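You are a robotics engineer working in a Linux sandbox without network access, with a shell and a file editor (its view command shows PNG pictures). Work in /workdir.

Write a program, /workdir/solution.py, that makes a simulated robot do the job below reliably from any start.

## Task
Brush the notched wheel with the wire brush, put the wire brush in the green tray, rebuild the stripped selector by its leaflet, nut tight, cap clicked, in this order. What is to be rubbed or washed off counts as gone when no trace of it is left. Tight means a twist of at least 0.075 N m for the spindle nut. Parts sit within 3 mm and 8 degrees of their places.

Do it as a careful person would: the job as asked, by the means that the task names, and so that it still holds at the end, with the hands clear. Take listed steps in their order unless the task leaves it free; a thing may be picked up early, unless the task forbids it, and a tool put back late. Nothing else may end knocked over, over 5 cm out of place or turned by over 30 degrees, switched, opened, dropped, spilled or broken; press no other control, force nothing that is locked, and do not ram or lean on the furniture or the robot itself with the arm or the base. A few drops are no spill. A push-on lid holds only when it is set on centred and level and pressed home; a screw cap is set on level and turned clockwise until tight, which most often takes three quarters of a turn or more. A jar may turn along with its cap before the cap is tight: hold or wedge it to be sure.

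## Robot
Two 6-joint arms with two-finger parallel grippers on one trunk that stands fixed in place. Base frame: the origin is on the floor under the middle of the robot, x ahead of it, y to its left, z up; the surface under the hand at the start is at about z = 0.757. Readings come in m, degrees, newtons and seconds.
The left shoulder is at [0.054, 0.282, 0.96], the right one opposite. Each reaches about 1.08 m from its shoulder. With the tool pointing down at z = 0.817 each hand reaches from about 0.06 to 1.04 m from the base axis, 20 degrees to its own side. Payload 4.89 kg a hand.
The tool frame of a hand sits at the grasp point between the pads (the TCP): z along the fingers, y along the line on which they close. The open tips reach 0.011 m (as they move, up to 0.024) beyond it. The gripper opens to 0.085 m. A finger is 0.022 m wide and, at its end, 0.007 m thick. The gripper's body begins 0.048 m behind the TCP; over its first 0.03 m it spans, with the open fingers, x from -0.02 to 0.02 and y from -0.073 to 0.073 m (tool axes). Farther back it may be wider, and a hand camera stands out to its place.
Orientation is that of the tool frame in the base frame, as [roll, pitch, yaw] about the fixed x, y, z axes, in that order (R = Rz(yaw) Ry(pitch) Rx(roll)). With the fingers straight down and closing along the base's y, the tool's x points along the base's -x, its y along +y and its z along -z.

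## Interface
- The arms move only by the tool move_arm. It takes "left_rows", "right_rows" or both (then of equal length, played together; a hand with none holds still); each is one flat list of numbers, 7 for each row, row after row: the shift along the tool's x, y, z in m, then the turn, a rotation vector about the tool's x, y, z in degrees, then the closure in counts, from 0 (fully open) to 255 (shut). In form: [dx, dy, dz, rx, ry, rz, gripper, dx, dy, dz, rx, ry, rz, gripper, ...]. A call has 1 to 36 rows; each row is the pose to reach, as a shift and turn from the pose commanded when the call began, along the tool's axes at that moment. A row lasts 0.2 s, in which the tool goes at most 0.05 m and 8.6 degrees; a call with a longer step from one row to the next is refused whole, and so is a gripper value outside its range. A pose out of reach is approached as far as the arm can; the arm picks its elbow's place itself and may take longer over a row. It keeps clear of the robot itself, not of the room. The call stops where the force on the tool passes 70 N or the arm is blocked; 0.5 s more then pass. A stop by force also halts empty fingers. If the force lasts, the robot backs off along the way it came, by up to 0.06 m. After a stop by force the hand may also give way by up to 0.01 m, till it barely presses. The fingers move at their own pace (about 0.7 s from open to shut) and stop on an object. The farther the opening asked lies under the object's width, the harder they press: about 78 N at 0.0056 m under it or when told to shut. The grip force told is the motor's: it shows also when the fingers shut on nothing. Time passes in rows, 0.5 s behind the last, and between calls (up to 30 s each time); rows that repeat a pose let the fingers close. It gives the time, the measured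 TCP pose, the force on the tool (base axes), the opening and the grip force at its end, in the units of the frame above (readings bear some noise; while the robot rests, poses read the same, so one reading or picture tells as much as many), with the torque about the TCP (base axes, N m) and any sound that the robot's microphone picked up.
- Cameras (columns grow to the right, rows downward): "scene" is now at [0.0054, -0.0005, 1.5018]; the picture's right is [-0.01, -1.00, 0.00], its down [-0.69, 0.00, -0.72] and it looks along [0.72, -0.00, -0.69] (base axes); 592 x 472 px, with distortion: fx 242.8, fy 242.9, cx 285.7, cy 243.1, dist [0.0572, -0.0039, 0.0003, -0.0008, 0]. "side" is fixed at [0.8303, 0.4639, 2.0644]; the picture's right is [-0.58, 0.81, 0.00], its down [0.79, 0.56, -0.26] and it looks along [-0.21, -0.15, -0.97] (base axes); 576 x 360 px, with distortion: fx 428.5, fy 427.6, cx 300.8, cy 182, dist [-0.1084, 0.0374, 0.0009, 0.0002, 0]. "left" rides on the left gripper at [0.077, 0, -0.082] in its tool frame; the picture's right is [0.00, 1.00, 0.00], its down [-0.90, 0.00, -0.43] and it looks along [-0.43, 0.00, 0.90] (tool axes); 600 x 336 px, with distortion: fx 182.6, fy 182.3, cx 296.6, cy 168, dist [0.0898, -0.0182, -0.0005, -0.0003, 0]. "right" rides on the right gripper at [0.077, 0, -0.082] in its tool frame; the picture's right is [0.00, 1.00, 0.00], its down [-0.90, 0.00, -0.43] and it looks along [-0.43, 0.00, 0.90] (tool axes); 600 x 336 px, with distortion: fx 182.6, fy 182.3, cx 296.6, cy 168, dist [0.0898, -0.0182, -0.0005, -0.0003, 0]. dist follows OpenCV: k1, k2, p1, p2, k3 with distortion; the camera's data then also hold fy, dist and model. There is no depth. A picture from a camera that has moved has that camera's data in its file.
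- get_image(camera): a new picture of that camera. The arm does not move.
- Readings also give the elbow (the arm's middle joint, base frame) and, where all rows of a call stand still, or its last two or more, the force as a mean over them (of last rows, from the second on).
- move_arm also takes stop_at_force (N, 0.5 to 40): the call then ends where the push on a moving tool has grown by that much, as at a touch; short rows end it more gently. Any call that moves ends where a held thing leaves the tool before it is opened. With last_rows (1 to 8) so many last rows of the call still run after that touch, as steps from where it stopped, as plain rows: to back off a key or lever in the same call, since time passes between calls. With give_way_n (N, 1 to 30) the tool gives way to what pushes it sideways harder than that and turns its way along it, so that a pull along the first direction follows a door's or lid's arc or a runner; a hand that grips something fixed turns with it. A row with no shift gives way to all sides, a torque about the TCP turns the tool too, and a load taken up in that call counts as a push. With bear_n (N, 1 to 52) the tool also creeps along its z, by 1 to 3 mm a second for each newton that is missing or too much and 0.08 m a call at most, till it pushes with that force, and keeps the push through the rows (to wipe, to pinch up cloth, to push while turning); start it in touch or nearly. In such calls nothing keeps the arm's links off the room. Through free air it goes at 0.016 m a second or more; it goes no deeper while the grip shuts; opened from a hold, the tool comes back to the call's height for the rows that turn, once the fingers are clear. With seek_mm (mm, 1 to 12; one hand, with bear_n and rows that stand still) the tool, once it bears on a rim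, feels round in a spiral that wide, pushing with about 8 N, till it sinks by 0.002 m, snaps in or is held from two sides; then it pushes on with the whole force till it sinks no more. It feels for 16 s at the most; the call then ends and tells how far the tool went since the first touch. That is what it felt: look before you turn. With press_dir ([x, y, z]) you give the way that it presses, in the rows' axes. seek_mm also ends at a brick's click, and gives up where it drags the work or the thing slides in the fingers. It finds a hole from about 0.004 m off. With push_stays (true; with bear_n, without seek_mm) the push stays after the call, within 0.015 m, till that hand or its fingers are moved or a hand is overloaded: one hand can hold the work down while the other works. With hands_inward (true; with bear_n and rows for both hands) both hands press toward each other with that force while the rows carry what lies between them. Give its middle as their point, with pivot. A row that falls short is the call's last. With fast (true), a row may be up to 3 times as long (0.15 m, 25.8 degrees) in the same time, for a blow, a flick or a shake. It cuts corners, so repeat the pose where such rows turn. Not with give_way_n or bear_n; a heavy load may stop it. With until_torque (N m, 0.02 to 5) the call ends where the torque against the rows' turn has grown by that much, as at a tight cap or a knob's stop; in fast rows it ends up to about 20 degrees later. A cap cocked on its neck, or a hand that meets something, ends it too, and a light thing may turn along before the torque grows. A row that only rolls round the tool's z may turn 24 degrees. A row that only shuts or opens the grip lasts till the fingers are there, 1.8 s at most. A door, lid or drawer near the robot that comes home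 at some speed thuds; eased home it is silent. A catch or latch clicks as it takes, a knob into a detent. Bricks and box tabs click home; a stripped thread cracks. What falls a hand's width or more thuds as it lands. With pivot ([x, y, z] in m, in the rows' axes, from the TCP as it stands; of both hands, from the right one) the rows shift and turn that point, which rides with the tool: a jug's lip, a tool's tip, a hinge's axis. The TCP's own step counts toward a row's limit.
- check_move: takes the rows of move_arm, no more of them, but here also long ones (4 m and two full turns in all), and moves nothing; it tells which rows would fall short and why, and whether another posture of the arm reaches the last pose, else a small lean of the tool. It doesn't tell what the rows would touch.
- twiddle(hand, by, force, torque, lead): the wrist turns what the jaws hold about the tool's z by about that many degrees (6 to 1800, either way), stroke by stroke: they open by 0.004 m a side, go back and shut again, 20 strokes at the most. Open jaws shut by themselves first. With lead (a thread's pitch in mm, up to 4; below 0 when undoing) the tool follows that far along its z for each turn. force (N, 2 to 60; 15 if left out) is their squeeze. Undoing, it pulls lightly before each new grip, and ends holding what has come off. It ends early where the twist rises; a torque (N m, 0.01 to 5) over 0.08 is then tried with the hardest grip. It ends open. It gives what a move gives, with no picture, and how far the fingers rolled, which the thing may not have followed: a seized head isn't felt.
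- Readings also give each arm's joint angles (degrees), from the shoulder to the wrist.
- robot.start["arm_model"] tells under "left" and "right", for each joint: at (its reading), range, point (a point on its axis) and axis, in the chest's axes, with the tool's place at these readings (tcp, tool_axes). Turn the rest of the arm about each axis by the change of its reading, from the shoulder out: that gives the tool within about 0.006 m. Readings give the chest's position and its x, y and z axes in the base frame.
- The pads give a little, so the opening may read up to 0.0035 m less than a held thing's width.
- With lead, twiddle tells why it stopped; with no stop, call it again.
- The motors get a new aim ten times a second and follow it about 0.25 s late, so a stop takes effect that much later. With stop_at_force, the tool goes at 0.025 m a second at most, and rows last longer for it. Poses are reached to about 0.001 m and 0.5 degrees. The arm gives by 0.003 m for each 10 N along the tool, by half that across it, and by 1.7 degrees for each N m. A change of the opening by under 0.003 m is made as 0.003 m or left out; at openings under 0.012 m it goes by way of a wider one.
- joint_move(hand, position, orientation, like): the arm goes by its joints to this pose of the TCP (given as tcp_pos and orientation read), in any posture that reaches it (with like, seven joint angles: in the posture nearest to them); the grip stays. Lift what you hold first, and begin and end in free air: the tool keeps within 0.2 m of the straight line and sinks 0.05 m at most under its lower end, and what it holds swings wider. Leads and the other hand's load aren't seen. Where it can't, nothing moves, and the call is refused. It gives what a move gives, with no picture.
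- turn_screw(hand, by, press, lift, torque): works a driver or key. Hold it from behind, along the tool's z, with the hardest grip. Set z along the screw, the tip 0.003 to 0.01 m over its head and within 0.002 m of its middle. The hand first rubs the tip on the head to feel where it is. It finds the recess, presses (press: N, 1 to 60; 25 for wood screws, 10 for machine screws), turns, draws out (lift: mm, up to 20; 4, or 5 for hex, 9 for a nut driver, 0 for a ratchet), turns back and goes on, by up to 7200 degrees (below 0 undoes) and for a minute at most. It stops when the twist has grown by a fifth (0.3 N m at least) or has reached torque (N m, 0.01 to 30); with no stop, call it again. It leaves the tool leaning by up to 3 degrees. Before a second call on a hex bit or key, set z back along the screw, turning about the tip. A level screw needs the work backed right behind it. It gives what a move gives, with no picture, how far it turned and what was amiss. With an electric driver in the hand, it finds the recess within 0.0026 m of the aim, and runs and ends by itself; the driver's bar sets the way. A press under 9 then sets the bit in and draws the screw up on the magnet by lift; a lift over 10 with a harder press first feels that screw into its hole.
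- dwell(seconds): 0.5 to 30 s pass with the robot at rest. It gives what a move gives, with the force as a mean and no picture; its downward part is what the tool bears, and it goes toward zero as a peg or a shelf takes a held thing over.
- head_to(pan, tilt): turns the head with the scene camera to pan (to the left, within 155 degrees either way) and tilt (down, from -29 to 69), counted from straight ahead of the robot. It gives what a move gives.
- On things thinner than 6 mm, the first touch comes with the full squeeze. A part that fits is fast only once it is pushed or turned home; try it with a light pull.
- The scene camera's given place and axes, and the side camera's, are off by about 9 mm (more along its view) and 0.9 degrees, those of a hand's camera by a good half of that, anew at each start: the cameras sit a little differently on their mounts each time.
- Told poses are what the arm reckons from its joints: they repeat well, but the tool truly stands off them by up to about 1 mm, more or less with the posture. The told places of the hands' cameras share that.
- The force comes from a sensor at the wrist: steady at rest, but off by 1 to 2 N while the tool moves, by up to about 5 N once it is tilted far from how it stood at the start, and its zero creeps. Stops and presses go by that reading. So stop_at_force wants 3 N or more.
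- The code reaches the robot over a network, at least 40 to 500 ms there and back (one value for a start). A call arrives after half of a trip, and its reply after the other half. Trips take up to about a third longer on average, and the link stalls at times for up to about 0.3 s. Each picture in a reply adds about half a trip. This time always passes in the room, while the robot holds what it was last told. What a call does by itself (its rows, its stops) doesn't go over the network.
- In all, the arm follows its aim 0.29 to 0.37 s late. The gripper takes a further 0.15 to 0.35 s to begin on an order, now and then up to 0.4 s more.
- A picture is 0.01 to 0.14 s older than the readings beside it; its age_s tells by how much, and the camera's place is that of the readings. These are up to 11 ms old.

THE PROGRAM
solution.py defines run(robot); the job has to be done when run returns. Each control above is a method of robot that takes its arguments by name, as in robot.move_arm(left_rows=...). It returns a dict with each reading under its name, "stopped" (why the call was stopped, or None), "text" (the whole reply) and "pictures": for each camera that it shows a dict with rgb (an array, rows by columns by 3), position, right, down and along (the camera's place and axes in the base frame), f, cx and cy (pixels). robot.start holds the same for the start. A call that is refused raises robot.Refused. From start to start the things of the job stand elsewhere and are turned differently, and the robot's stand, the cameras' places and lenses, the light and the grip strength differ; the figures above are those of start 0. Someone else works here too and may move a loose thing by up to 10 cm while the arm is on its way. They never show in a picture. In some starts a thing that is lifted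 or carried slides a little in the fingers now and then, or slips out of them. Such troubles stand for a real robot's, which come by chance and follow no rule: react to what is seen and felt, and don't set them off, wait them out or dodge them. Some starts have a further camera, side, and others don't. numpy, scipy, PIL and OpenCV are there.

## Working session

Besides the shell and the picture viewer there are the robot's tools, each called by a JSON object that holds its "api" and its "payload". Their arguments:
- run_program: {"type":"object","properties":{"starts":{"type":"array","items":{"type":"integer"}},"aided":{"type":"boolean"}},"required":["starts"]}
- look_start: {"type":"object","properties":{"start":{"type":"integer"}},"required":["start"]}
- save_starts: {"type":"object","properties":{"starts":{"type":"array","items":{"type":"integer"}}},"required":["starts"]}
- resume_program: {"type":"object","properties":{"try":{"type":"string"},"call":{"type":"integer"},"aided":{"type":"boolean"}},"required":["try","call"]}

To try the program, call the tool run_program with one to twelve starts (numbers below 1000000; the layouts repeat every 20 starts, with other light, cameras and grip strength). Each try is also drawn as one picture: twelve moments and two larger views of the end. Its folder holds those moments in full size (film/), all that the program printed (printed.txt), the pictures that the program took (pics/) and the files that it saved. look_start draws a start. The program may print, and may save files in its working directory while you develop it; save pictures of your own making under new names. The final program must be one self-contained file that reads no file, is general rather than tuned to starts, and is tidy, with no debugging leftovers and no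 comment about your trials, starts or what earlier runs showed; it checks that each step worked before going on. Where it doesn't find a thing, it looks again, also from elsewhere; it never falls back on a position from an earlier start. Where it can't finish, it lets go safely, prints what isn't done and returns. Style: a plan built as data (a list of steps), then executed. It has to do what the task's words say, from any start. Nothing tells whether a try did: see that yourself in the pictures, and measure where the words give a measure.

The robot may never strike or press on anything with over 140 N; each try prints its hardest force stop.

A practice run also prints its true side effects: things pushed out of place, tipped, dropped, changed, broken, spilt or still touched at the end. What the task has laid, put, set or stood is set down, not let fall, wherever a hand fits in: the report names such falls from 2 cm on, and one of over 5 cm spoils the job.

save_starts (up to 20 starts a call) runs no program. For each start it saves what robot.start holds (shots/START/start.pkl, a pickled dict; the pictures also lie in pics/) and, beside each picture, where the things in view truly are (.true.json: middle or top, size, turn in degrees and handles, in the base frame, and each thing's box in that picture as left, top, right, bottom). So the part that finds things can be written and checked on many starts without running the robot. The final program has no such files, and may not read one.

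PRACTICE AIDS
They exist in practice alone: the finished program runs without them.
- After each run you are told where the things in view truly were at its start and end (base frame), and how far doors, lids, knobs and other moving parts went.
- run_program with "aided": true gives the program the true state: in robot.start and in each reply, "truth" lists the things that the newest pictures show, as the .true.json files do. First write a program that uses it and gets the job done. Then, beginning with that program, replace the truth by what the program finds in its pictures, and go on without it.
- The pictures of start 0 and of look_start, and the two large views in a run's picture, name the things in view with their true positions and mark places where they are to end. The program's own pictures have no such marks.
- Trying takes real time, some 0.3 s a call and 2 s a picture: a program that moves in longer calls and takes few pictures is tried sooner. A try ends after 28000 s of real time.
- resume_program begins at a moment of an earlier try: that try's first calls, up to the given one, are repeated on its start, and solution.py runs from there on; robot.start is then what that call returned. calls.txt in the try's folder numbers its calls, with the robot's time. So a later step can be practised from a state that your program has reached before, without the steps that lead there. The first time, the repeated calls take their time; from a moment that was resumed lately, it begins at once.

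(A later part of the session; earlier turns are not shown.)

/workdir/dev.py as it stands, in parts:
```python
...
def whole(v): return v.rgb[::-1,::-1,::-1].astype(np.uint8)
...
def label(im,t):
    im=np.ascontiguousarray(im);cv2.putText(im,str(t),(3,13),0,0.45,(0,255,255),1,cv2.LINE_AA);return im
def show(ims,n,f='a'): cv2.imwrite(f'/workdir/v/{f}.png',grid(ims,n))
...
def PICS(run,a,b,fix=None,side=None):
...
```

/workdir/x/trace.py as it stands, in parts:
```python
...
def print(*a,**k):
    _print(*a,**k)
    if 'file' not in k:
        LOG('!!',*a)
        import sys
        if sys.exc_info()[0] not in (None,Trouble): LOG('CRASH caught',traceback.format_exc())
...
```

```bash
cd /workdir && cat src/50_shop.py src/55_survey.py; cat dev.py
```

```text
# ---------------------------------------------------------------- moving about the bench

BENCH_GUESS = 757.0
# Heights over the bench that are kept free, for things that may have come to lie or stand there unnoticed.
OVER_LYING, OVER_STANDING, OVER_SELECTOR = 30.0, 75.0, 100.0
PARTS_AREA = (-390, 400), (-250, 130)
NEAR_AREA = (-170, 170), (-170, 170)
WIDE_AREA = (-400, 600), (-300, 320)
# Camera places (in the frame of the board), with the tool's yaw and lean.
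HIGH_VIEWS = ([((-250, y, 440), 0, 0) for y in (-230, -140, -50, 40)]
              + [((x, y, 430), 0, 0) for x, y in zip(range(-140, 600, 100), itertools.cycle((-60, -190)))])
LOW_VIEWS = ([((x, -195, 175), 0, 0) for x in range(-275, 400, 110)]
             + [((x, y, 260), 0, 0) for x, y in ((520, -150), (480, 0))]
             + [((x, 110, 260), 0, 20) for x in range(420, -301, -90)]
             + [((x, -40, 215), 0, 0) for x in range(-270, 331, 120)])
NEAR_VIEWS = [((x, y, 200), 0, 0) for x, y in ((-100, -140), (0, -140), (100, -140), (100, 0), (0, 0), (-100, 0))]
GRAIN_VIEWS = [((0, 0, 150), 0, -22), ((0, -90, 160), 0, 35), ((-60, 0, 145), -85, 15), ((0, -20, 250), 0, 0),
               ((60, 0, 145), 85, 15), ((0, 20, 150), 60, -22)]
# Camera offsets from a thing, as shares of the camera's height over it, with the tool's lean.
CLOSE_VIEWS = [((-0.45, 0.75), 20), ((-1.0, 0), 25), ((-0.45, -0.75), 20), ((-0.1, 0), 0)]


class Workshop:
    """The two hands and what is known of the bench.

    loose: the bodies that lie about; fitted: those on the housing.
    """

    def __init__(self, robot):
        self.robot = robot
        self.left, self.right = self.hands = Hand(robot, "left"), Hand(robot, "right")
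        self.bench, self.scale = BENCH_GUESS, 0.96
        self.board = self.housing = self.tray = None
        self.clutter = np.zeros((0, 3))
        self.loose, self.fitted = [], []

    @property
    def selector(self):
        return [self.housing, *self.fitted]

    def mounted(self, part):
        return next(body for body in self.fitted if body.model is part)

    def move_selector(self, pose):
        change = pose @ inv(self.housing.pose)
        self.housing, *self.fitted = (Body(body.model, change @ body.pose, self.scale) for body in self.selector)

    @property
    def front(self):
        """A frame on the bench in front of the board, midway between the arms, with x to the back."""
        line = self.board.world([(x, -235, 0) for x in range(-300, 301, 10)])
        x, y, _ = line[np.abs(line[:, 1]).argmin()]
        return shift(x, y, self.bench) @ turn(Z, heading(self.board.pose[:3, 1]))

    def bodies(self, without=None):
        fixed = [self.board, *self.selector] if self.housing else []
        return [body for body in (*fixed, self.tray, *self.loose) if body is not None and body is not without]

    def relief(self, without=None, floor=0.0):
        return Relief(self.bench + floor, self.bodies(without), self.clutter)

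    def ground(self):
        return Relief(self.bench, [body for body in (self.board, *self.selector, self.tray) if body])

    def overlaps(self, body, without=None):
        """Whether a body takes up the room of one that is known to lie there."""
        points = body.world(0.8 * body.model.feelers + 0.2 * body.model.mass_centre)
        return any(length(body.middle - other.middle) < 6 or other.model.contains(other.local(points)).mean() > 0.2
                   for other in self.loose if other is not without)

    def nearer_hand(self, point):
        """The hand to look at this point with: an empty one, and the nearer of two."""
        return min(self.hands, key=lambda hand: (bool(hand.load), length(hand.base - point)))

    def other(self, hand):
        return self.right if hand is self.left else self.left

    def park(self, hand):
        rest = pointing((470, 520 * hand.side, self.bench + 390))
        if length((hand.aim - rest)[:3, 3]) > 20 and not hand.load:
            self.travel(hand, rest, alone=False)

    def travel(self, hand, goal, opening=None, floor=OVER_LYING, alone=True):
        """Bring a hand to a pose in free air, over whatever is in the way; the other hand makes room."""
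        if alone:
            self.park(self.other(hand))
        relief = self.relief(floor=floor if length((goal - hand.aim)[:2, 3]) < 160 else max(floor, OVER_STANDING))
        gaps = {hand.gap, hand.gap if opening is None else opening}

        def is_clear(pose):
            return all(hand.is_clear(hand.within_reach(pose), relief, gap) for gap in gaps)

        start, end = hand.aim, goal
        level = min(start[2, 3], end[2, 3])
        while level < self.bench + 420 and not all(map(is_clear, [start] + hand.path(start, end, 20, 7))):
            level += 25
            start, end = (hand.within_reach(raised(pose, max(0, level - pose[2, 3]))) for pose in (hand.aim, goal))
        if start[2, 3] > hand.aim[2, 3]:
            hand.go(start)
        hand.go(end, goal, opening=opening)

    def look_from(self, hand, pose, floor):
        self.travel(hand, pose, None if hand.load else FULL_GAP, floor)
        view = hand.look()
        if hand.load:
            view.free = uncovered(view, hand.held.hulls)
        return view

    def viewpoint(self, hand, place, yaw, lean, relief):
        """The tool pose with the camera as near to this place as reach and room allow."""
        for rise in range(0, 300, 10):
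            pose = hand.within_reach(camera_at(place + rise * Z, yaw, lean))
            if hand.is_clear(raised(pose, -1), relief, hand.gap if hand.load else FULL_GAP):
                break
        return pose

    def sweep(self, frame, stations, hand=None, floor=OVER_STANDING):
        """Pictures from stations in a frame whose y points to the back, each by the nearer hand."""
        relief = self.relief(floor=floor + 2)
        stations = [(apply(frame, place), yaw + heading(frame[:3, 1]), lean) for place, yaw, lean in stations]
        return [self.look_from(h, self.viewpoint(h, *station, relief), floor)
                for h in sorted(self.hands, key=lambda h: abs(h.aim[1, 3]))
                for station in stations if h is (hand or self.nearer_hand(station[0]))]

    def inspect(self, points, hand=None, floor=OVER_LYING, facing=None):
        """Close pictures of these points from several sides."""
        middle = points.mean(0)
        hand = hand or self.nearer_hand(middle)
        relief, ground = self.relief(floor=floor + 2), self.relief()
        height = 75 + min(length(points - middle).max(), 120)
        facing = hand.bearing(middle) if facing is None else facing

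        def station(yaw, offset, lean):
            place = apply(shift(*middle) @ turn(Z, yaw), np.r_[offset, 1] * height)
            pose = self.viewpoint(hand, place, yaw, lean, relief)
            if share_in_sight(pose, points) == 1:
                return pose
            leaning = self.viewpoint(hand, place, yaw, lean + 20, relief)
            return max(pose, leaning, key=lambda pose: share_in_sight(pose, points))

        def cost(yaw, poses):
            eyes = [apply(pose, MOUNT[:3, 3]) for pose in poses]
            hidden = sum(ground.lift(np.linspace(eye, middle, 60)[:45]) > 0 for eye in eyes)
            missed = sum(1 - share_in_sight(pose, points) for pose in poses)
            spread = sum(angle(a - middle, b - middle) for a, b in itertools.combinations(eyes, 2))
            return length(eyes - middle).sum() + 150 * hidden + 500 * missed - spread + 0.4 * abs(yaw - facing)

        yaws = hand.bearing(middle) + np.arange(-135, 136, 45)
        rounds = [(yaw, [station(yaw, *view) for view in CLOSE_VIEWS]) for yaw in yaws]
        return [self.look_from(hand, pose, floor) for pose in min(rounds, key=lambda entry: cost(*entry))[1]]


# ---------------------------------------------------------------- looking round

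def sight_board(shop):
    """Find the parts board roughly, turning the head if it does not show at once."""
    robot = shop.robot
    views = [View(picture) for name, picture in robot.start["pictures"].items() if name != "side"]
    for pan, tilt in ((0, 50), (25, 45), (-25, 45), (0, 35)):
        pose = find_board(views, shop.bench + 9)
        if pose is not None:
            shop.board, shop.housing = Body(BOARD, pose, shop.scale), Body(HOUSING, pose, shop.scale)
            return
        for hand in shop.hands:
            hand.go(raised(hand.aim, shop.bench + 390 - hand.aim[2, 3]))
            shop.park(hand)
        robot.head_to(pan=pan, tilt=tilt)
        views.append(View(robot.get_image(camera="scene")["pictures"]["scene"]))
    raise Trouble("the parts board is not in sight")


def measure_board(shop, views, growth=0):
    """Fit the board to the views, and its size too if it may grow; the housing goes with it."""
    board = shop.board.at(raised(shop.board.pose, shop.bench - shop.board.foot))
    board = refine(board, views, np.diag([10, 10, 0, 0, 0, 3, growth]), (14, 12, 9, 6, 4, 3, 2, 2))
    board.pose = raised(board.pose, shop.bench - board.foot)
    housing = board.pose @ inv(shop.board.pose) @ shop.housing.pose
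    shop.board, shop.scale = board, board.scale
    shop.move_selector(housing)


def calibrate_hand(shop, hand):
    for aside in (0, 100, -100):
        frame = shop.front @ turn(Z, -90) @ shift(aside - 40 * hand.side, 0, 9)
        found = calibrate(shop.sweep(frame, GRAIN_VIEWS, hand, OVER_LYING), frame[:3, 3] - 9 * Z)
        if found:
            hand.fix = found[0]
            return found[1]
    raise Trouble(f"the {hand.name} camera cannot be calibrated")


def sight_tray(shop, views):
    fit, pose = match_rectangles(views, (700, -100, shop.bench + 6), 750, range(-180, 0, 3),
                                 [(is_green, (-144, 144), (-38, 38), 1.0)])
    if fit > 0.85:
        views = best_views(views, pose[:3, 3], 100, 5)
        trays = [Body(TRAY, pose @ shift(slide, 0, -6), shop.scale) for slide in range(-24, 25, 8)]
        trays = [refine(tray, views, np.diag([8, 8, 0, 0, 0, 3, 0]), (8, 6, 4, 3, 2, 2)) for tray in trays]
        shop.tray = max(trays, key=lambda tray: rate(tray, views))
    return fit > 0.85


def map_bench(shop):
    """Find the board and the tray, map the clutter round them and calibrate the hand cameras."""
    sight_board(shop)
    for hand in shop.hands:
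        hand.go(hand.within_reach(raised(hand.aim, shop.bench + 390 - hand.aim[2, 3])))
    views = shop.sweep(shop.board.pose, HIGH_VIEWS)
    measure_board(shop, views, growth=3)
    shop.clutter = np.vstack([clutter_points([view for view in views if view.hand is hand], shop.bench + 60)
                              for hand in shop.hands])
    shop.bench = np.mean([calibrate_hand(shop, hand) for hand in sorted(shop.hands, key=lambda h: abs(h.aim[1, 3]))])
    for view in views:
        view.correct(view.hand.fix)
    measure_board(shop, views, growth=3)
    if not sight_tray(shop, views):
        raise Trouble("the green tray is not in sight")


def take_stock(shop):
    """Find the brush and the selector's parts."""
    views = shop.sweep(shop.board.pose, LOW_VIEWS)
    measure_board(shop, views, growth=3)
    shop.housing = refine(shop.housing, best_views(views, shop.housing.middle, 70, 6), LEVEL)
    sight_tray(shop, views)
    shop.loose = [Body(SPINDLE, shop.board.frame(*SPINDLE_STAND), shop.scale)]
    cloud = clutter_points(views, shop.bench)
    clutter = np.vstack([shop.clutter, cloud[cloud[:, 2] > shop.bench + 15]])
    x, y, _ = shop.board.local(clutter).T
    neighbours = KDTree(clutter).query_ball_point(clutter, 15, return_length=True)
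    shop.clutter = clutter[((np.abs(x - 10) > 350) | (y > 100)) & (neighbours > 9)]
    explain_clutter(shop, shop.tray)
    spot_brush(shop, views, cloud)
    spot_parts(shop, views, level_grid(shop.board.pose, *PARTS_AREA, 0, 2))


def explain_clutter(shop, body):
    """Take a recognised thing out of the clutter, with the stray points just over it."""
    middle, high = body.model.middle, body.model.high
    for over in (0, 25):
        outside = np.abs(body.local(shop.clutter - over * Z) - middle) - (high - middle)
        shop.clutter = shop.clutter[outside.max(1) > 14]


def note_found(shop, body):
    shop.loose.append(body)
    explain_clutter(shop, body)


def missing_parts(shop):
    missing = list(KIT)
    for body in (*shop.loose, *shop.fitted, shop.left.load, shop.right.load):
        if body and body.model in missing:
            missing.remove(body.model)
    return missing


def brush_among(shop, views, cloud):
    """Look closely at the ridges in the cloud until one proves to be the brush; gives it, or None."""
    ground, lines = shop.ground(), []
    in_reach = np.min([length(cloud - hand.base) for hand in shop.hands], axis=0) < 1110
    stands_out = cloud[:, 2] > ground.height(cloud, 4) + 6
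    cloud = cloud[in_reach & stands_out & (shop.board.local(cloud)[:, 0] > PARTS_AREA[0][0])]
    for line in find_ridges(cloud, shop.bench, 220 * shop.scale):
        if all(length((line - other)[:3, 3]) > 60 for other in lines):
            lines.append(line)
    guesses = [search_along(BRUSH, shop.scale, line, best_views(views, line[:3, 3], 100, 3), ground)
               for line in lines[:4]]
    found = []
    for guess in ranked(guesses)[:3]:
        if guess.likeness > 0.5 * LIKELY and all(body.likeness < SURE for body in found):
            found.append(search_along(BRUSH, shop.scale, guess.line, shop.inspect(guess.feelers), ground))
    return next((body for body in ranked(found) if body.likeness > LIKELY), None)


def spot_brush(shop, views, cloud):
    """Look for the brush among the raised things, and then among the dark ones."""
    brush = brush_among(shop, views, cloud) or brush_among(shop, views, dark_points(views, shop.bench + 16))
    if brush:
        note_found(shop, brush)


def unknown_lumps(shop, views, grid, least):
    hulls, clutter = [hull for body in shop.bodies() for hull in body.hulls], Relief(shop.bench, (), shop.clutter)
    lumps = find_lumps(views, shop.ground(), grid, hulls[1:], least)
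    return [lump for lump in lumps if np.median(clutter.height(lump, 25)) < shop.bench + 45]


def identify(shop, lump):
    """The part that a lump looks most like from close by, or None."""
    parts = [part for part in missing_parts(shop) if len(lump) > 4 * (part.radius - 15)]
    if not parts:
        return None
    middle, ground = lump.mean(0), shop.ground()
    views = shop.inspect(0.7 * lump + 0.3 * middle + 6 * Z, floor=OVER_STANDING if SPINDLE in parts else OVER_LYING)
    close = unknown_lumps(shop, views, level_grid(shift(*middle), (-80, 80), (-80, 80), 0, 2), 0.055)
    if not any(length(other[:, None] - lump).min() < 3 for other in close):
        return None
    found = search(dict.fromkeys([*parts, NUT, CAP, SPRING]), shop.scale, lump, views, ground)
    return next((levelled(body, views, ground) for body in found if not shop.overlaps(body)), None)


def spot_parts(shop, views, grid):
    """Look closely at whatever lies on the grid until no part is missing."""
    passed, doubtful = [], []
    while missing_parts(shop) and len(passed) < 9:
        lumps = [lump for lump in unknown_lumps(shop, views, grid, 0.035)
                 if all(length(lump.mean(0) - spot) > 12 for spot in passed)]
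        if not lumps:
            break
        lump = min(lumps[:max(1, len(missing_parts(shop)) - 2 * len(passed) - 1)], key=lambda lump: lump[0, 1])
        body = identify(shop, lump)
        if body and body.likeness > SURE and body.model in missing_parts(shop):
            note_found(shop, body)
        else:
            passed.append(lump.mean(0))
            doubtful.append(body)
    for body in ranked(filter(None, doubtful)):
        if body.likeness > LIKELY and body.model in missing_parts(shop) and not shop.overlaps(body):
            note_found(shop, body)


def bore_darkness(cap, views):
    """How much darker than its rim the middle of the cap's lower end is; below 0 for a closed end, 0 if unseen."""
    ratios = [np.median(view.colours(cap.world(np.c_[disc(4.8), np.zeros(32)]))[0])
              / (np.median(view.colours(cap.world(np.c_[disc(1.5), np.zeros(32)]))[0]) + 1)
              for view in views if angle(cap.middle - view.eye, cap.pose[:3, 2]) < 68]
    return np.median(ratios) - 1.2 if ratios else 0


def confirm(shop, body):
    """A fresh fit of a body that is believed to lie there, or None."""
    part, ground = body.model, shop.ground()
    views = shop.inspect(body.feelers, floor=OVER_STANDING if part is SPINDLE else OVER_LYING)
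    best = on_own_merit(polish(settle(body, views, ground), views, ground), views, ground)
    if best.likeness < (SURE if body.score else 1.4 * SURE) or best.score < 0.8 * body.score:
        around = level_grid(shift(*body.middle), *[(-part.radius - 12, part.radius + 12)] * 2, 0, 6).reshape(-1, 3)
        found = ([search_along(part, shop.scale, body.line, views, ground)] if part is BRUSH
                 else search([part], shop.scale, around, views, ground))
        best = ranked([best] + [other for other in found if not shop.overlaps(other, body)])[0]
    if part is CAP:
        caps = (best.at(best.pose @ scaled(way, best.scale)) for way in either_way_up(10))
        best = max(caps, key=lambda cap: bore_darkness(cap, views))
    return levelled(best, views, ground) if best.likeness > LIKELY else None


def locate(shop, part):
    """A loose part as it lies now, or None; if it is not where it was, search round that place and then all over."""
    place = shop.board.pose
    for extent in ("near", "board", "wide", None):
        for body in [body for body in shop.loose if body.model is part][::-1]:
            fresh = confirm(shop, body)
            shop.loose.remove(body)
            if fresh:
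                note_found(shop, fresh)
                return fresh
            place = shop.board.frame(*shop.board.local(body.middle)[:2])
        if extent is None:
            return None
        frame, stations, area = {"near": (place, NEAR_VIEWS, NEAR_AREA),
                                 "board": (shop.board.pose, LOW_VIEWS, PARTS_AREA),
                                 "wide": (shop.board.frame(-40, -50, 20), LOW_VIEWS, WIDE_AREA)}[extent]
        views = shop.sweep(frame, stations)
        if stations is LOW_VIEWS:
            measure_board(shop, views)
        if part is BRUSH:
            spot_brush(shop, views, clutter_points(views, shop.bench))
        else:
            spot_parts(shop, views, level_grid(frame, *area, 0, 2))


def is_still_there(body, view, blockers=()):
    seen = refine(body, [view], np.diag([3, 3, 0, 0, 0, 0, 0]), (2.5, 2, 1.5), blockers)
    return (length(seen.middle - body.middle) < 2.3 + body.model.radius / 30
            and rate(seen, [view], blockers) > 0.4 * body.score)

import glob,pickle,time,sys,json,os,re
for _f in sorted(glob.glob('/workdir/src/*.py')): exec(compile(open(_f).read(),_f,'exec'))
np.set_printoptions(precision=2,suppress=True,linewidth=170)
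def load(f):
    v=View.__new__(View); v.__dict__.update(pickle.load(open(f if f.endswith('.pkl') else f+'.pkl','rb'))); v.rgb=v.rgb.astype(np.float32); v.correct(inv(v.told)@v.pose); return v
def crop(v,P,mm=20,size=300,pts=(),aspect=1.0,gamma=0.8):
    P=np.array(P,float);uv=v.project(P);half=mm*v.focal[0]/((P-v.eye)@v.pose[:3,2]);S=size/2/half
    M=np.array([[-1/S,0,uv[0]+half],[0,-1/S,uv[1]+half*aspect]])
    im=cv2.warpAffine(v.rgb,M,(size,int(size*aspect)),flags=cv2.INTER_CUBIC|cv2.WARP_INVERSE_MAP)
    im=np.ascontiguousarray((255*(im.clip(0,255)/255)**gamma).astype(np.uint8)[...,::-1])
    for Q,col in zip(pts,[(0,0,255),(0,255,0),(255,255,0),(255,0,255)]):
        for u in v.project(np.array(Q,float).reshape(-1,3)):
            x,y=(M[:,2]-u)*S
            if 0<=x<size-1 and 0<=y<im.shape[0]-1: im[int(y):int(y)+2,int(x):int(x)+2]=col
    return im
def whole(v): return v.rgb[::-1,::-1,::-1].astype(np.uint8)
def grid(ims,n):
    ims=list(ims);h=max(i.shape[0] for i in ims);w=max(i.shape[1] for i in ims)
    ims=[cv2.copyMakeBorder(np.ascontiguousarray(i),0,h-i.shape[0],0,w-i.shape[1],0) for i in ims]
    while len(ims)%n: ims.append(np.zeros_like(ims[0]))
    return np.vstack([np.hstack(ims[i:i+n]) for i in range(0,len(ims),n)])
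def label(im,t):
    im=np.ascontiguousarray(im);cv2.putText(im,str(t),(3,13),0,0.45,(0,255,255),1,cv2.LINE_AA);return im
def show(ims,n,f='a'): cv2.imwrite(f'/workdir/v/{f}.png',grid(ims,n))
def truth(s):
    T={}
    for f in glob.glob(f'/workdir/shots/{s%20}/pics/*.true.json'):
        for t in json.load(open(f))['things']:
            if 'centre' in t and 'size' in t:
                n=t['name'].split()[-1];t['c']=np.array(t['centre'])*1000
                if n=='adjuster' and n in T and length(T[n]['c']-t['c'])>10: n='adjuster2'
                T[n]=t
    return T
def rect(v,F,xs,ys,z=0,res=0.2,g=10,gamma=0.8):
    rgb,_=v.colours(level_grid(F,xs,ys,z,res));im=np.ascontiguousarray((255*(rgb/255)**gamma).astype(np.uint8)[::-1,:,::-1])
    if g:
        for x in range(-(-xs[0]//g)*g,xs[1],g):
            for y in range(-(-ys[0]//g)*g,ys[1],g): cv2.circle(im,(int((x-xs[0])/res),im.shape[0]-1-int((y-ys[0])/res)),1 if x or y else 3,(0,0,255) if x%(5*g) or y%(5*g) else (0,255,255),-1)
    return im
def TB(s):
    h=truth(s)['housing'];return shift(*h['c'][:2],h['foot_top_z'][0]*1000)@turn(Z,h['yaw'])@shift(0,-1.5,0)
def views(s,pat='s*'): return [load(f) for f in sorted(glob.glob(sorted(glob.glob(f'/workdir/runs/*_start{s}'))[-1]+f'/{pat}.pkl')) if 'cal.pkl' not in f]
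exec(open('/workdir/x/dbg.py').read()); Hand.look=_look; LOG=print
def near(T,p):
    n=min(T,key=lambda n:length((T[n]['c']-p)[:2])+99*(n in('board','housing')));return n if length((T[n]['c']-p)[:2])<45 else '-'
def short(b): return b.model.name.split()[-1][:4]
def fix(shop):
    if 'board' not in shop.__dict__: shop.board=Body(BOARD,shop.housing.pose,shop.scale)
    return shop
def TT(views):
    o=[]
    for v in views:
        for t in v.truth or []:
            if 'centre' in t and 'size' in t and not any(t['name']==u['name'] and length(np.subtract(t['centre'],u['centre']))<.005 for u in o): t['c']=np.array(t['centre'])*1000;o.append(t)
    return o
PARTS={p.name.split()[-1]:p for p in (*KIT,BRUSH)}
def tpart(t): return PARTS.get(t['name'].split()[-1]) if t['name'] not in('domed hub cap','roller lever','selector wheel') else None
def PV(R,a,b): return [load(x) for x in sorted(glob.glob('/workdir/runs/%s/p*.pkl'%R)) if a<int(x[-8:-4])<=b]
def CK(R,i): return UNDUMP(glob.glob('/workdir/runs/%s/c_%d_*.p'%(R,i))[0])
Hand.balks=[]
def PICS(run,a,b,fix=None,side=None):
    from PIL import Image
    import types
    o=[]
    for f in sorted(glob.glob('/workdir/runs/%s/pics/*.json'%run),key=lambda f:int(os.path.basename(f).split('_')[0])):
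        n,c=os.path.basename(f)[:-5].split('_')
        if not a<=int(n)<=b or c not in('left','right') or side and c!=side: continue
        j=json.load(open(f));j['rgb']=np.array(Image.open(f[:-4]+'png').convert('RGB'))
        h=types.SimpleNamespace(pose=View(j).told@inv(MOUNT),gap=85,fix=np.eye(4) if fix is None else fix,name=c)
        v=View(j,h);v.id=int(n);o.append(v)
    return o
```

```bash
cd /workdir && cat src/40_hand.py; sed -n 1,16p src/80_fit.py; grep -n "BRUSH\b\|TRAY\b" src/2*.py; sed -n 48,125p src/27_kinds.py
```

```text
# ---------------------------------------------------------------- hands

UPPER_ARM, FOREARM, WRIST_OFFSET, WRIST_LINK, TOOL_LENGTH = 425, 392, 133, 100, 242


class Trouble(Exception):
    """A step did not work out."""


def pointing(place, yaw=0.0, lean=0.0):
    """A tool pose with the fingers down; lean swings them away from the hand's camera."""
    return shift(*place) @ turn(Z, yaw) @ turn(Y, -lean) @ DOWN


def camera_at(place, yaw=0.0, lean=0.0):
    """The tool pose that brings the hand's camera to this place."""
    return pointing(place, yaw, lean) @ shift(*-MOUNT[:3, 3])


def share_in_sight(pose, points):
    """The share of the points that a hand camera shows, beside the fingers, from this tool pose."""
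    x, y, z = apply(inv(pose @ MOUNT), points).T
    return np.mean((np.abs(x) < 1.3 * z) & (np.abs(y + 0.3 * z) < 0.55 * z))


def swing_and_twist(pose):
    """Split a tool orientation into a lean (rotation vector) and a yaw of the upright tool."""
    axis = np.cross(-Z, pose[:3, 2])
    swing = unit(axis) * angle(-Z, pose[:3, 2])
    return swing, heading((turn(-swing) @ pose @ DOWN)[:3, 0])


def box_points(xs, ys, zs, step):
    points = corners(*[np.linspace(a, b, int((b - a) / step) + 2) for a, b in (xs, ys, zs)])
    return points[((points == points[0]) | (points == points[-1])).any(1)]


def tube_points(start, end, radius):
    across = np.linalg.svd([end - start])[2][1:]
    return (np.linspace(start, end, 6)[:, None] + disc(radius, sides=10) @ across).reshape(-1, 3)


@cache
def finger_points(gap):
    half, tip = gap / 2, tip_reach(gap)
    finger = np.r_[box_points((-11, 11), (half, half + 7.3), (tip - 24, tip), 3.0),
                   box_points((-7, 7), (half + 10, half + 13.5), (tip - 40, tip - 6), 4.0)]
    return np.r_[finger, finger * [1, -1, 1]]


@cache
def palm_points(gap):
    half, tip = gap / 2, tip_reach(gap)
    return np.r_[box_points((-20, 20), (-half - 35, half + 35), (-78, tip - 40), 12.0),
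                 box_points((40, 100), (-24, 24), (-115, -70), 12.0)]


class Hand:
    """One arm.

    load: the thing that it holds, as a body in the tool's frame; balks: the tool poses at which it had trouble.
    """

    def __init__(self, robot, name):
        self.robot, self.name = robot, name
        self.fix = np.eye(4)
        self.opening, self.load, self.balks, self.heard_snap = FULL_GAP, None, [], False
        self.read(robot.start)
        self.aim = self.pose
        self.base = (np.array(robot.start["arm_model"][name]["point"][0]) + robot.start["chest position"]) * 1000
        self.side = np.sign(self.base[1])

    def read(self, reply):
        self.reply = reply
        self.pose = shift(*np.array(reply[self.name + "_tcp_pos"]) * 1000)
        self.pose[:3, :3] = Rotation.from_euler("xyz", reply[self.name + "_orientation"], degrees=True).as_matrix()
        self.gap = reply[self.name + "_finger_gap"] * 1000
        self.squeeze = reply[self.name + "_finger_force"]
        self.force = np.array(reply[self.name + "_wrist_force"], float)
        self.torque = np.array(reply[self.name + "_torque"], float)
        self.heard_snap |= "snap" in (reply.get("heard") or "")
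        return reply

    def bearing(self, wrist):
        """The heading of the arm's plane when its wrist is at this place."""
        out = (wrist - self.base)[:2]
        return heading(out) + self.side * np.degrees(np.arcsin(min(1, WRIST_OFFSET / length(out))))

    def yaw(self, pose):
        """The tool's yaw, counted through the middle of the wrist's range."""
        middle = self.bearing(apply(pose, -TOOL_LENGTH * Z))
        return middle + wrap(swing_and_twist(pose)[1] - middle)

    def joints(self, pose):
        """The places of the joints from the wrist to the elbow, or None if the pose is out of reach."""
        wrist = apply(pose, -TOOL_LENGTH * Z)
        ahead, normal = turn(Z, self.bearing(wrist))[:3, :2].T
        link = unit(np.cross(pose[:3, 2], normal))
        knuckle = wrist - WRIST_LINK * link
        end = knuckle + self.side * WRIST_OFFSET * normal
        span = length(end - self.base)
        near_trunk = span < 215 or length(knuckle[:2]) < 260 or (end - self.base) @ ahead < 150
        awkward = angle(link, -pose[:3, 0]) > 168 or abs(pose[:3, 2] @ normal) > 0.9
        if span > UPPER_ARM + FOREARM - 7 or near_trunk or awkward:
            return None
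        along = (span ** 2 + UPPER_ARM ** 2 - FOREARM ** 2) / (2 * span)
        line = (end - self.base) / span
        elbow = self.base + along * line + np.sqrt(UPPER_ARM ** 2 - along ** 2) * np.cross(line, normal)
        return wrist, knuckle, end, elbow

    def reaches(self, *poses):
        return all(self.joints(pose) is not None for pose in poses)

    def within_reach(self, pose):
        """The pose, shifted toward the middle of the arm's range as far as needed."""
        way = (self.base + [480, 0, 0] - pose[:3, 3]) * [1, 1, 0]
        shifted = (shift(*way * share) @ pose for share in np.linspace(0, 1, 50))
        return next((other for other in shifted if self.reaches(other)), pose)

    def clearance(self, pose, gap, relief, margin):
        """The least height of hand and arm over the relief; the fingers keep margin to the sides, the rest more."""
        joints = self.joints(pose)
        if joints is None:
            return -np.inf
        wrist, knuckle, end, elbow = joints
        arm = np.r_[tube_points(apply(pose, -78 * Z), wrist, 45), tube_points(wrist, knuckle, 55),
                    tube_points(1.4 * knuckle - 0.4 * end, 1.4 * end - 0.4 * knuckle, 72),
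                    tube_points(end, (end + elbow) / 2, 60)]
        return -max(relief.lift(apply(pose, finger_points(round(gap))), margin),
                    relief.lift(apply(pose, palm_points(round(gap))), margin + 4) + 2, relief.lift(arm, 20) + 15)

    def is_clear(self, pose, relief, gap):
        """Whether hand, arm and load have room to spare at this pose."""
        if self.load and relief.lift(apply(pose, self.load.feelers), 12) > -8:
            return False
        return self.clearance(pose, gap, relief, 12) > 8

    def strain(self, pose):
        """A cost for the tool's lean, the wrist's turn, the arm's stretch and any trouble at a like pose."""
        wrist = apply(pose, -TOOL_LENGTH * Z)
        lean, twist = angle(pose[:3, 2], -Z), abs(self.yaw(pose) - self.bearing(wrist))
        troubles = sum(length((pose - balk)[:3, 3]) < 30 and length(rotvec(inv(balk) @ pose)) < 25
                       for balk in self.balks)
        return lean / 4 + twist / 15 + length(wrist - self.base) / 40 + 20 * troubles

    @property
    def held(self):
        return self.load.at(self.pose @ self.load.pose)

    def holding(self, pose):
        """The tool pose that brings the load to this pose."""
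        return pose @ inv(self.load.pose)

    def path(self, start, goal, step, spin):
        (swing_a, _), (swing_b, _) = swing_and_twist(start), swing_and_twist(goal)
        yaw_a, yaw_b = self.yaw(start), self.yaw(goal)
        turning = np.hypot(length(swing_b - swing_a), yaw_b - yaw_a)
        count = int(max(length(goal[:3, 3] - start[:3, 3]) / step, turning / spin)) + 1
        return [shift(*start[:3, 3] * (1 - t) + goal[:3, 3] * t) @ turn(swing_a * (1 - t) + swing_b * t)
                @ turn(Z, yaw_a * (1 - t) + yaw_b * t) @ DOWN for t in np.arange(1, count + 1) / count]

    def play(self, poses, **options):
        """Send tool poses as rows; the reply's "stopped" tells whether they were cut short."""
        for first in range(0, len(poses), 36):
            batch = poses[first:first + 36]
            counts = float(np.clip(255 * (1 - self.opening / FULL_GAP), 0, 255))
            steps = [inv(self.aim) @ pose for pose in batch]
            rows = [float(v) for s in steps for v in (*s[:3, 3] / 1000, *rotvec(s), counts)]
            reply = self.read(self.robot.move_arm(**{self.name + "_rows": rows}, **options))
            miss = inv(batch[-1]) @ self.pose
            steady = not reply["stopped"] and length(miss[:3, 3]) < 1.5 and length(steps[-1][:3, 3]) < 80
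            self.aim = batch[-1] @ nudge(0.35 * np.r_[miss[:3, 3], rotvec(miss)]) if steady else self.pose
            if reply["stopped"]:
                break
        return reply

    def move(self, *goals, step=40.0, spin=7.0, opening=None, **options):
        if opening is not None:
            self.opening = opening
        poses = []
        for start, goal in zip((self.aim, *goals), goals):
            poses += self.path(start, goal, step, spin)
        while poses:
            turned = [length(rotvec(inv(self.aim) @ pose)) > 160 for pose in poses[:36]]
            count = turned.index(True) if any(turned) else 36
            reply = self.play(poses[:count], **options)
            poses = [] if reply["stopped"] else poses[count:]
        return reply

    def go(self, *goals, **options):
        """Move through free air, and make sure that the hand got there with its load."""
        for way in (goals, goals[-1:]):
            stopped = self.move(*way, **options)["stopped"]
            self.check_load()
            miss = length((self.pose - goals[-1])[:3, 3])
            if stopped or miss < 3:
                break
        if stopped or miss > 6:
            self.balks.append(goals[-1])
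            raise Trouble(f"the {self.name} hand was held up")

    def touch(self, goal, force=4, step=1.0):
        """Creep toward the goal; tells whether something was touched on the way."""
        stopped = self.move(goal, step=step, spin=1.0, stop_at_force=force)["stopped"]
        self.check_load()
        if not stopped and length((self.pose - goal)[:3, 3]) > 6:
            self.balks.append(goal)
            raise Trouble(f"the {self.name} hand fell short")
        return bool(stopped)

    def feel_round(self, width):
        """Bear down lightly and feel round for a hole."""
        self.play([self.aim] * 3, bear_n=8, seek_mm=width, press_dir=(-Z @ self.aim[:3, :3]).tolist())
        self.check_load()

    def press_until_snap(self, limit):
        """Push down harder and harder, giving way to the sides, and ease off again."""
        slack, way = self.force, np.zeros(3)
        while not self.heard_snap and self.force[2] - slack[2] < limit and way[2] > -36:
            step = np.r_[0.15 * (self.force - slack)[:2], -2]
            self.play([shift(*step) @ self.aim])
            way += step
        self.move(shift(*-way) @ self.aim, step=6)

    @property
    def lost_load(self):
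        return bool(self.load) and (self.gap < 3 or "left the tool" in (self.reply["stopped"] or ""))

    def check_load(self):
        if self.lost_load:
            raise Trouble(f"the {self.load.model.name} slipped from the fingers")

    def grip(self, opening):
        self.opening = opening
        return self.play([self.aim])

    def twiddle(self, **options):
        reply = self.read(self.robot.twiddle(hand=self.name, **options))
        self.aim, self.opening = self.pose, self.gap
        return reply

    def look(self):
        picture = self.robot.get_image(camera=self.name)["pictures"][self.name]
        return View(picture, self)


# ---------------------------------------------------------------- fitting

SELECTOR_TOP = corners((-40, 40), (-30, 30), [62])
THREAD_LEAD, TIGHT, BACKLASH = 1.25, 0.14, 4.5


def check_hold(hand):
    """See that the load has not slid between the pads, and allow for a slight shift."""
    view, held = hand.look(), hand.held
    seen = refine(held, [view], in_plane(hand.pose))
    slide = (seen.middle - held.middle) @ hand.pose[:3, 0]
    if abs(slide) > 2.2 + held.model.radius / 30 or rate(seen, [view]) < 0.11:
        raise Trouble(f"the {held.model.name} has slid in the fingers")
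    hand.load = held.at(shift(slide / 2) @ hand.load.pose)

src/25_parts.py:24:TRAY = Model([Prism(slab(-150, 150, -40, 40, 6), 0, 14, 0.5, [slab(-146, 146, -36, 36, 3)]),
src/27_kinds.py:114:BRUSH = Part(
class Grip:
    """A way to hold a part: the fingers close over width on a point, with their tips depth beyond it.

    yaw and roll turn the line on which they close, and lean swings the tool about that line;
    ahead shifts the pads toward the hand's camera. A rough grip may be eased to keep off the ground.
    """

    def __init__(self, point, yaw, width, lean=0.0, depth=3.5, ahead=0.0, cost=0.0, roll=0.0, rough=False):
        self.point, self.width, self.depth, self.ahead, self.cost, self.rough = point, width, depth, ahead, cost, rough
        self.attitude = turn(Z, yaw) @ turn(X, roll) @ turn(Y, -lean) @ DOWN

    def tool(self, body):
        reach = self.depth * body.scale - tip_reach(self.width * body.scale)
        return body.frame(*self.point) @ self.attitude @ shift(self.ahead, 0, reach)

    def eased(self, body):
        """Tool poses for this grip, with their costs: as it is, shallower, and closing level."""
        tool, point = self.tool(body), body.world(self.point)
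        yield self.cost, tool
        if self.rough:
            yield self.cost + 10, raised(tool, 2)
            slope = 90 - angle(tool[:3, 1], Z)
            if 2 < abs(slope) < 21:
                level = shift(*point) @ turn(unit(np.cross(Z, tool[:3, 1])), slope) @ shift(*-point) @ tool
                yield self.cost + abs(slope), level
                yield self.cost + abs(slope) + 10, raised(level, 2)


def all_round(point, yaw, width, cost=0.0):
    """The rough grips from every side that close on one point."""
    return [Grip(point, yaw + half_turn, width, lean, 3.0, ahead, cost + abs(ahead) / 2, rough=True)
            for half_turn in (0, 180) for lean in range(0, 360, 10) for ahead in (0, -7.5, 7.5)]


class Part(Model):
    """A loose part.

    colour: a test that its pixels pass; head: the middle of its most compact feature;
    lies: the orientations in which it is looked for; twins: the motions that leave it unchanged;
    rests: how it is to be set down, then the ways between; carries: grips with which to move it there;
    passes: pairs of grips for handing it over; near_misses: the motions after which it looks much the same.
    """

    def __init__(self, name, prisms, colour, head, lies, carries, twins=UPRIGHT, rests=UPRIGHT, passes=(),
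                 near_misses=SHUFFLES, **sampling):
        super().__init__(prisms, **sampling)
        self.name, self.colour, self.head, self.lies = name, colour, np.array(head), np.array(lies)
        self.carries, self.twins, self.rests, self.passes, self.near_misses = carries, twins, rests, passes, near_misses


KEY, KEY_HOLE = keyed(5.9, 4.1), keyed(6.4, 4.3)
ON_END_OR_SIDE = UPRIGHT + combined(spins(15, 180), [FRONT])

HOUSING = Part(
    "housing",
    [Prism(slab(-61.3, 61.3, -41, 44.2, 1.5), 0, 20.2, 1),
     Prism([(-27, -21), (28, -21), (33.2, -12), (36, 0), (34.4, 13), (28.2, 25), (15, 35.4), (0, 38.1), (-46, 34.3),
            (-55, 30), (-58, 21)], 55.5, 62.5, 1, [disc(6.6)]),
     Prism(disc(3.5, *POST), 58, 90, 1),
     Prism(slab(1.6, 39, 55.2, 78, 2), 45.5, 62, 1.5, [disc(3.1, *socket[1:]) for socket in SOCKETS], SIDE),
     Prism([(59.3, 38), (57.5, 46), (55, 48), (31, 62), (-31, 62), (-55, 48), (-57.5, 46), (-59.3, 38), (-55, 32.4),
            (-31, 22), (31, 22), (55, 32.4)], 16, 22.7, 1, [slab(-35.5, 35.5, 24, 53.3, 3)], FRONT),
     Prism(slab(-14.2, 14.2, -31, -21), 10, 23.8, 0.3),
     Prism(np.r_[disc(35)[:17], [(-35, -15), (35, -15)]], 22, 56, edges=False),
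     Prism(slab(-58, 58, -15, -10), 10, 48, edges=False)],
    is_steel, (0, 0, 50), turns(Z, range(-150, -29, 2)), [], spacing=2.0, cell=0.6)
BRUSH = Part(
    "wire brush",
    [Prism([(-123, 1), (-90, 4.5), (-60, 10.5), (-30, 16), (0, 20), (30, 17.7), (123, 17.5), (123, 27), (30, 27),
            (0, 26), (-30, 25.3), (-60, 24), (-90, 17.8), (-123, 11.5)], -8.7, 8.7, 2.5, pose=FRONT),
     Prism(slab(32, 114, -7.5, 7.5), 0, 22)],
    is_steel, (0, 0, 23), turns(X, (0, 86, -86)) + [turn(X, 180) @ turn(Y, 1.2)],
    [Grip((x, 0, 22), yaw, width, lean, depth, cost=cost + abs(x) / 4, roll=roll)
     for roll, width, depth, last, cost in ((0, 18, 9, 100, 0), (180, 18, 3, 0, 0),
                                            (15, 18.8, 9, 60, 25), (-15, 18.8, 9, 60, 25))
     for x in range(-40, last + 1, 20) for yaw in (0, 180) for lean in range(-45, 46, 15)],
    rests=turns(X, (0, 128, -128)),
    passes=[(Grip((-15, 0, 22), giving, 11.5, depth=6, roll=roll, rough=True), Grip((60, 0, 22), taking, 18, depth=9))
```

```bash
cd /workdir && awk '{ if ($0 ~ /./) print }' runs/046_start302/calls.txt | cut -c1-110 | sed -n '290,375p'
```

```text
290 572.2 s move_arm
291 574.1 s move_arm
292 574.2 s get_image
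293 575.2 s move_arm
294 576.4 s move_arm
295 580.4 s move_arm
296 581.5 s move_arm
297 585.6 s move_arm
298 588.8 s move_arm
299 590.2 s move_arm
300 591.9 s move_arm
301 593.3 s move_arm
302 597.3 s move_arm
303 598.3 s move_arm
304 601.4 s move_arm
305 601.5 s get_image
306 603.5 s move_arm
307 603.6 s get_image
308 605.6 s move_arm
309 605.7 s get_image
310 607.7 s move_arm
311 607.8 s get_image
312 608.9 s get_image
313 612.2 s move_arm
314 613.7 s move_arm
315 615.6 s move_arm
316 617.3 s move_arm
317 620.7 s move_arm
318 620.8 s get_image
319 622.8 s move_arm
320 622.9 s get_image
321 625.0 s move_arm
322 625.0 s get_image
323 626.9 s move_arm
324 626.9 s get_image
325 635.1 s move_arm
326 635.1 s get_image
327 636.8 s move_arm
328 636.8 s get_image
329 638.5 s move_arm
330 638.5 s get_image
331 641.3 s move_arm
332 641.4 s get_image
333 643.0 s move_arm
334 643.1 s get_image
335 644.8 s move_arm
336 644.8 s get_image
337 667.1 s move_arm
338 667.2 s get_image
339 669.2 s move_arm
340 669.3 s get_image
341 671.3 s move_arm
342 671.4 s get_image
343 673.2 s move_arm
344 673.3 s get_image
345 681.8 s move_arm
346 681.8 s get_image
347 684.9 s move_arm
348 684.9 s get_image
349 687.0 s move_arm
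350 687.0 s get_image
351 688.9 s move_arm
352 689.0 s get_image
353 697.6 s move_arm
354 697.6 s get_image
355 699.7 s move_arm
356 699.7 s get_image
357 701.0 s move_arm
358 703.0 s move_arm
359 703.0 s get_image
360 704.1 s move_arm
361 706.3 s move_arm
362 706.3 s get_image
363 731.3 s move_arm
364 731.4 s get_image
365 733.4 s move_arm
366 733.5 s get_image
367 735.5 s move_arm
368 735.6 s get_image
369 737.5 s move_arm
370 737.5 s get_image
371 747.9 s move_arm
372 747.9 s get_image
373 750.0 s move_arm
374 750.0 s get_image
375 752.1 s move_arm
```

```bash
cd /workdir && ls runs/046_start302/pics | grep png | sort -n | sed -n '115,165p' | tr '\n' ' '; grep -c get_image <(head -304 runs/046_start302/calls.txt)
```

```text
346_right.png 348_right.png 350_right.png 351_right.png 357_right.png 359_right.png 362_right.png 364_right.png 366_right.png 368_right.png 370_right.png 372_right.png 374_right.png 376_right.png 379_right.png 381_right.png 383_right.png 385_right.png 387_right.png 389_right.png 391_right.png 393_right.png 395_right.png 397_right.png 401_right.png 404_right.png 406_right.png 408_right.png 410_right.png 412_right.png 415_right.png 417_right.png 419_right.png 421_right.png 424_right.png 426_right.png 428_right.png 430_right.png 433_left.png 435_left.png 437_left.png 439_left.png 442_left.png 444_left.png 446_left.png 448_left.png 450_left.png 452_left.png 454_left.png 456_left.png 458_left.png 109
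```

```bash
cd /workdir && cat > t1.py <<'E'
from dev import *
vs=PICS('046_start302',340,365)
print([v.id for v in vs])
show([label(whole(v),v.id) for v in vs[:9]],3)
E
python3 t1.py
```

```text
[344, 346, 348, 350, 351, 357, 359, 362, 364]
```

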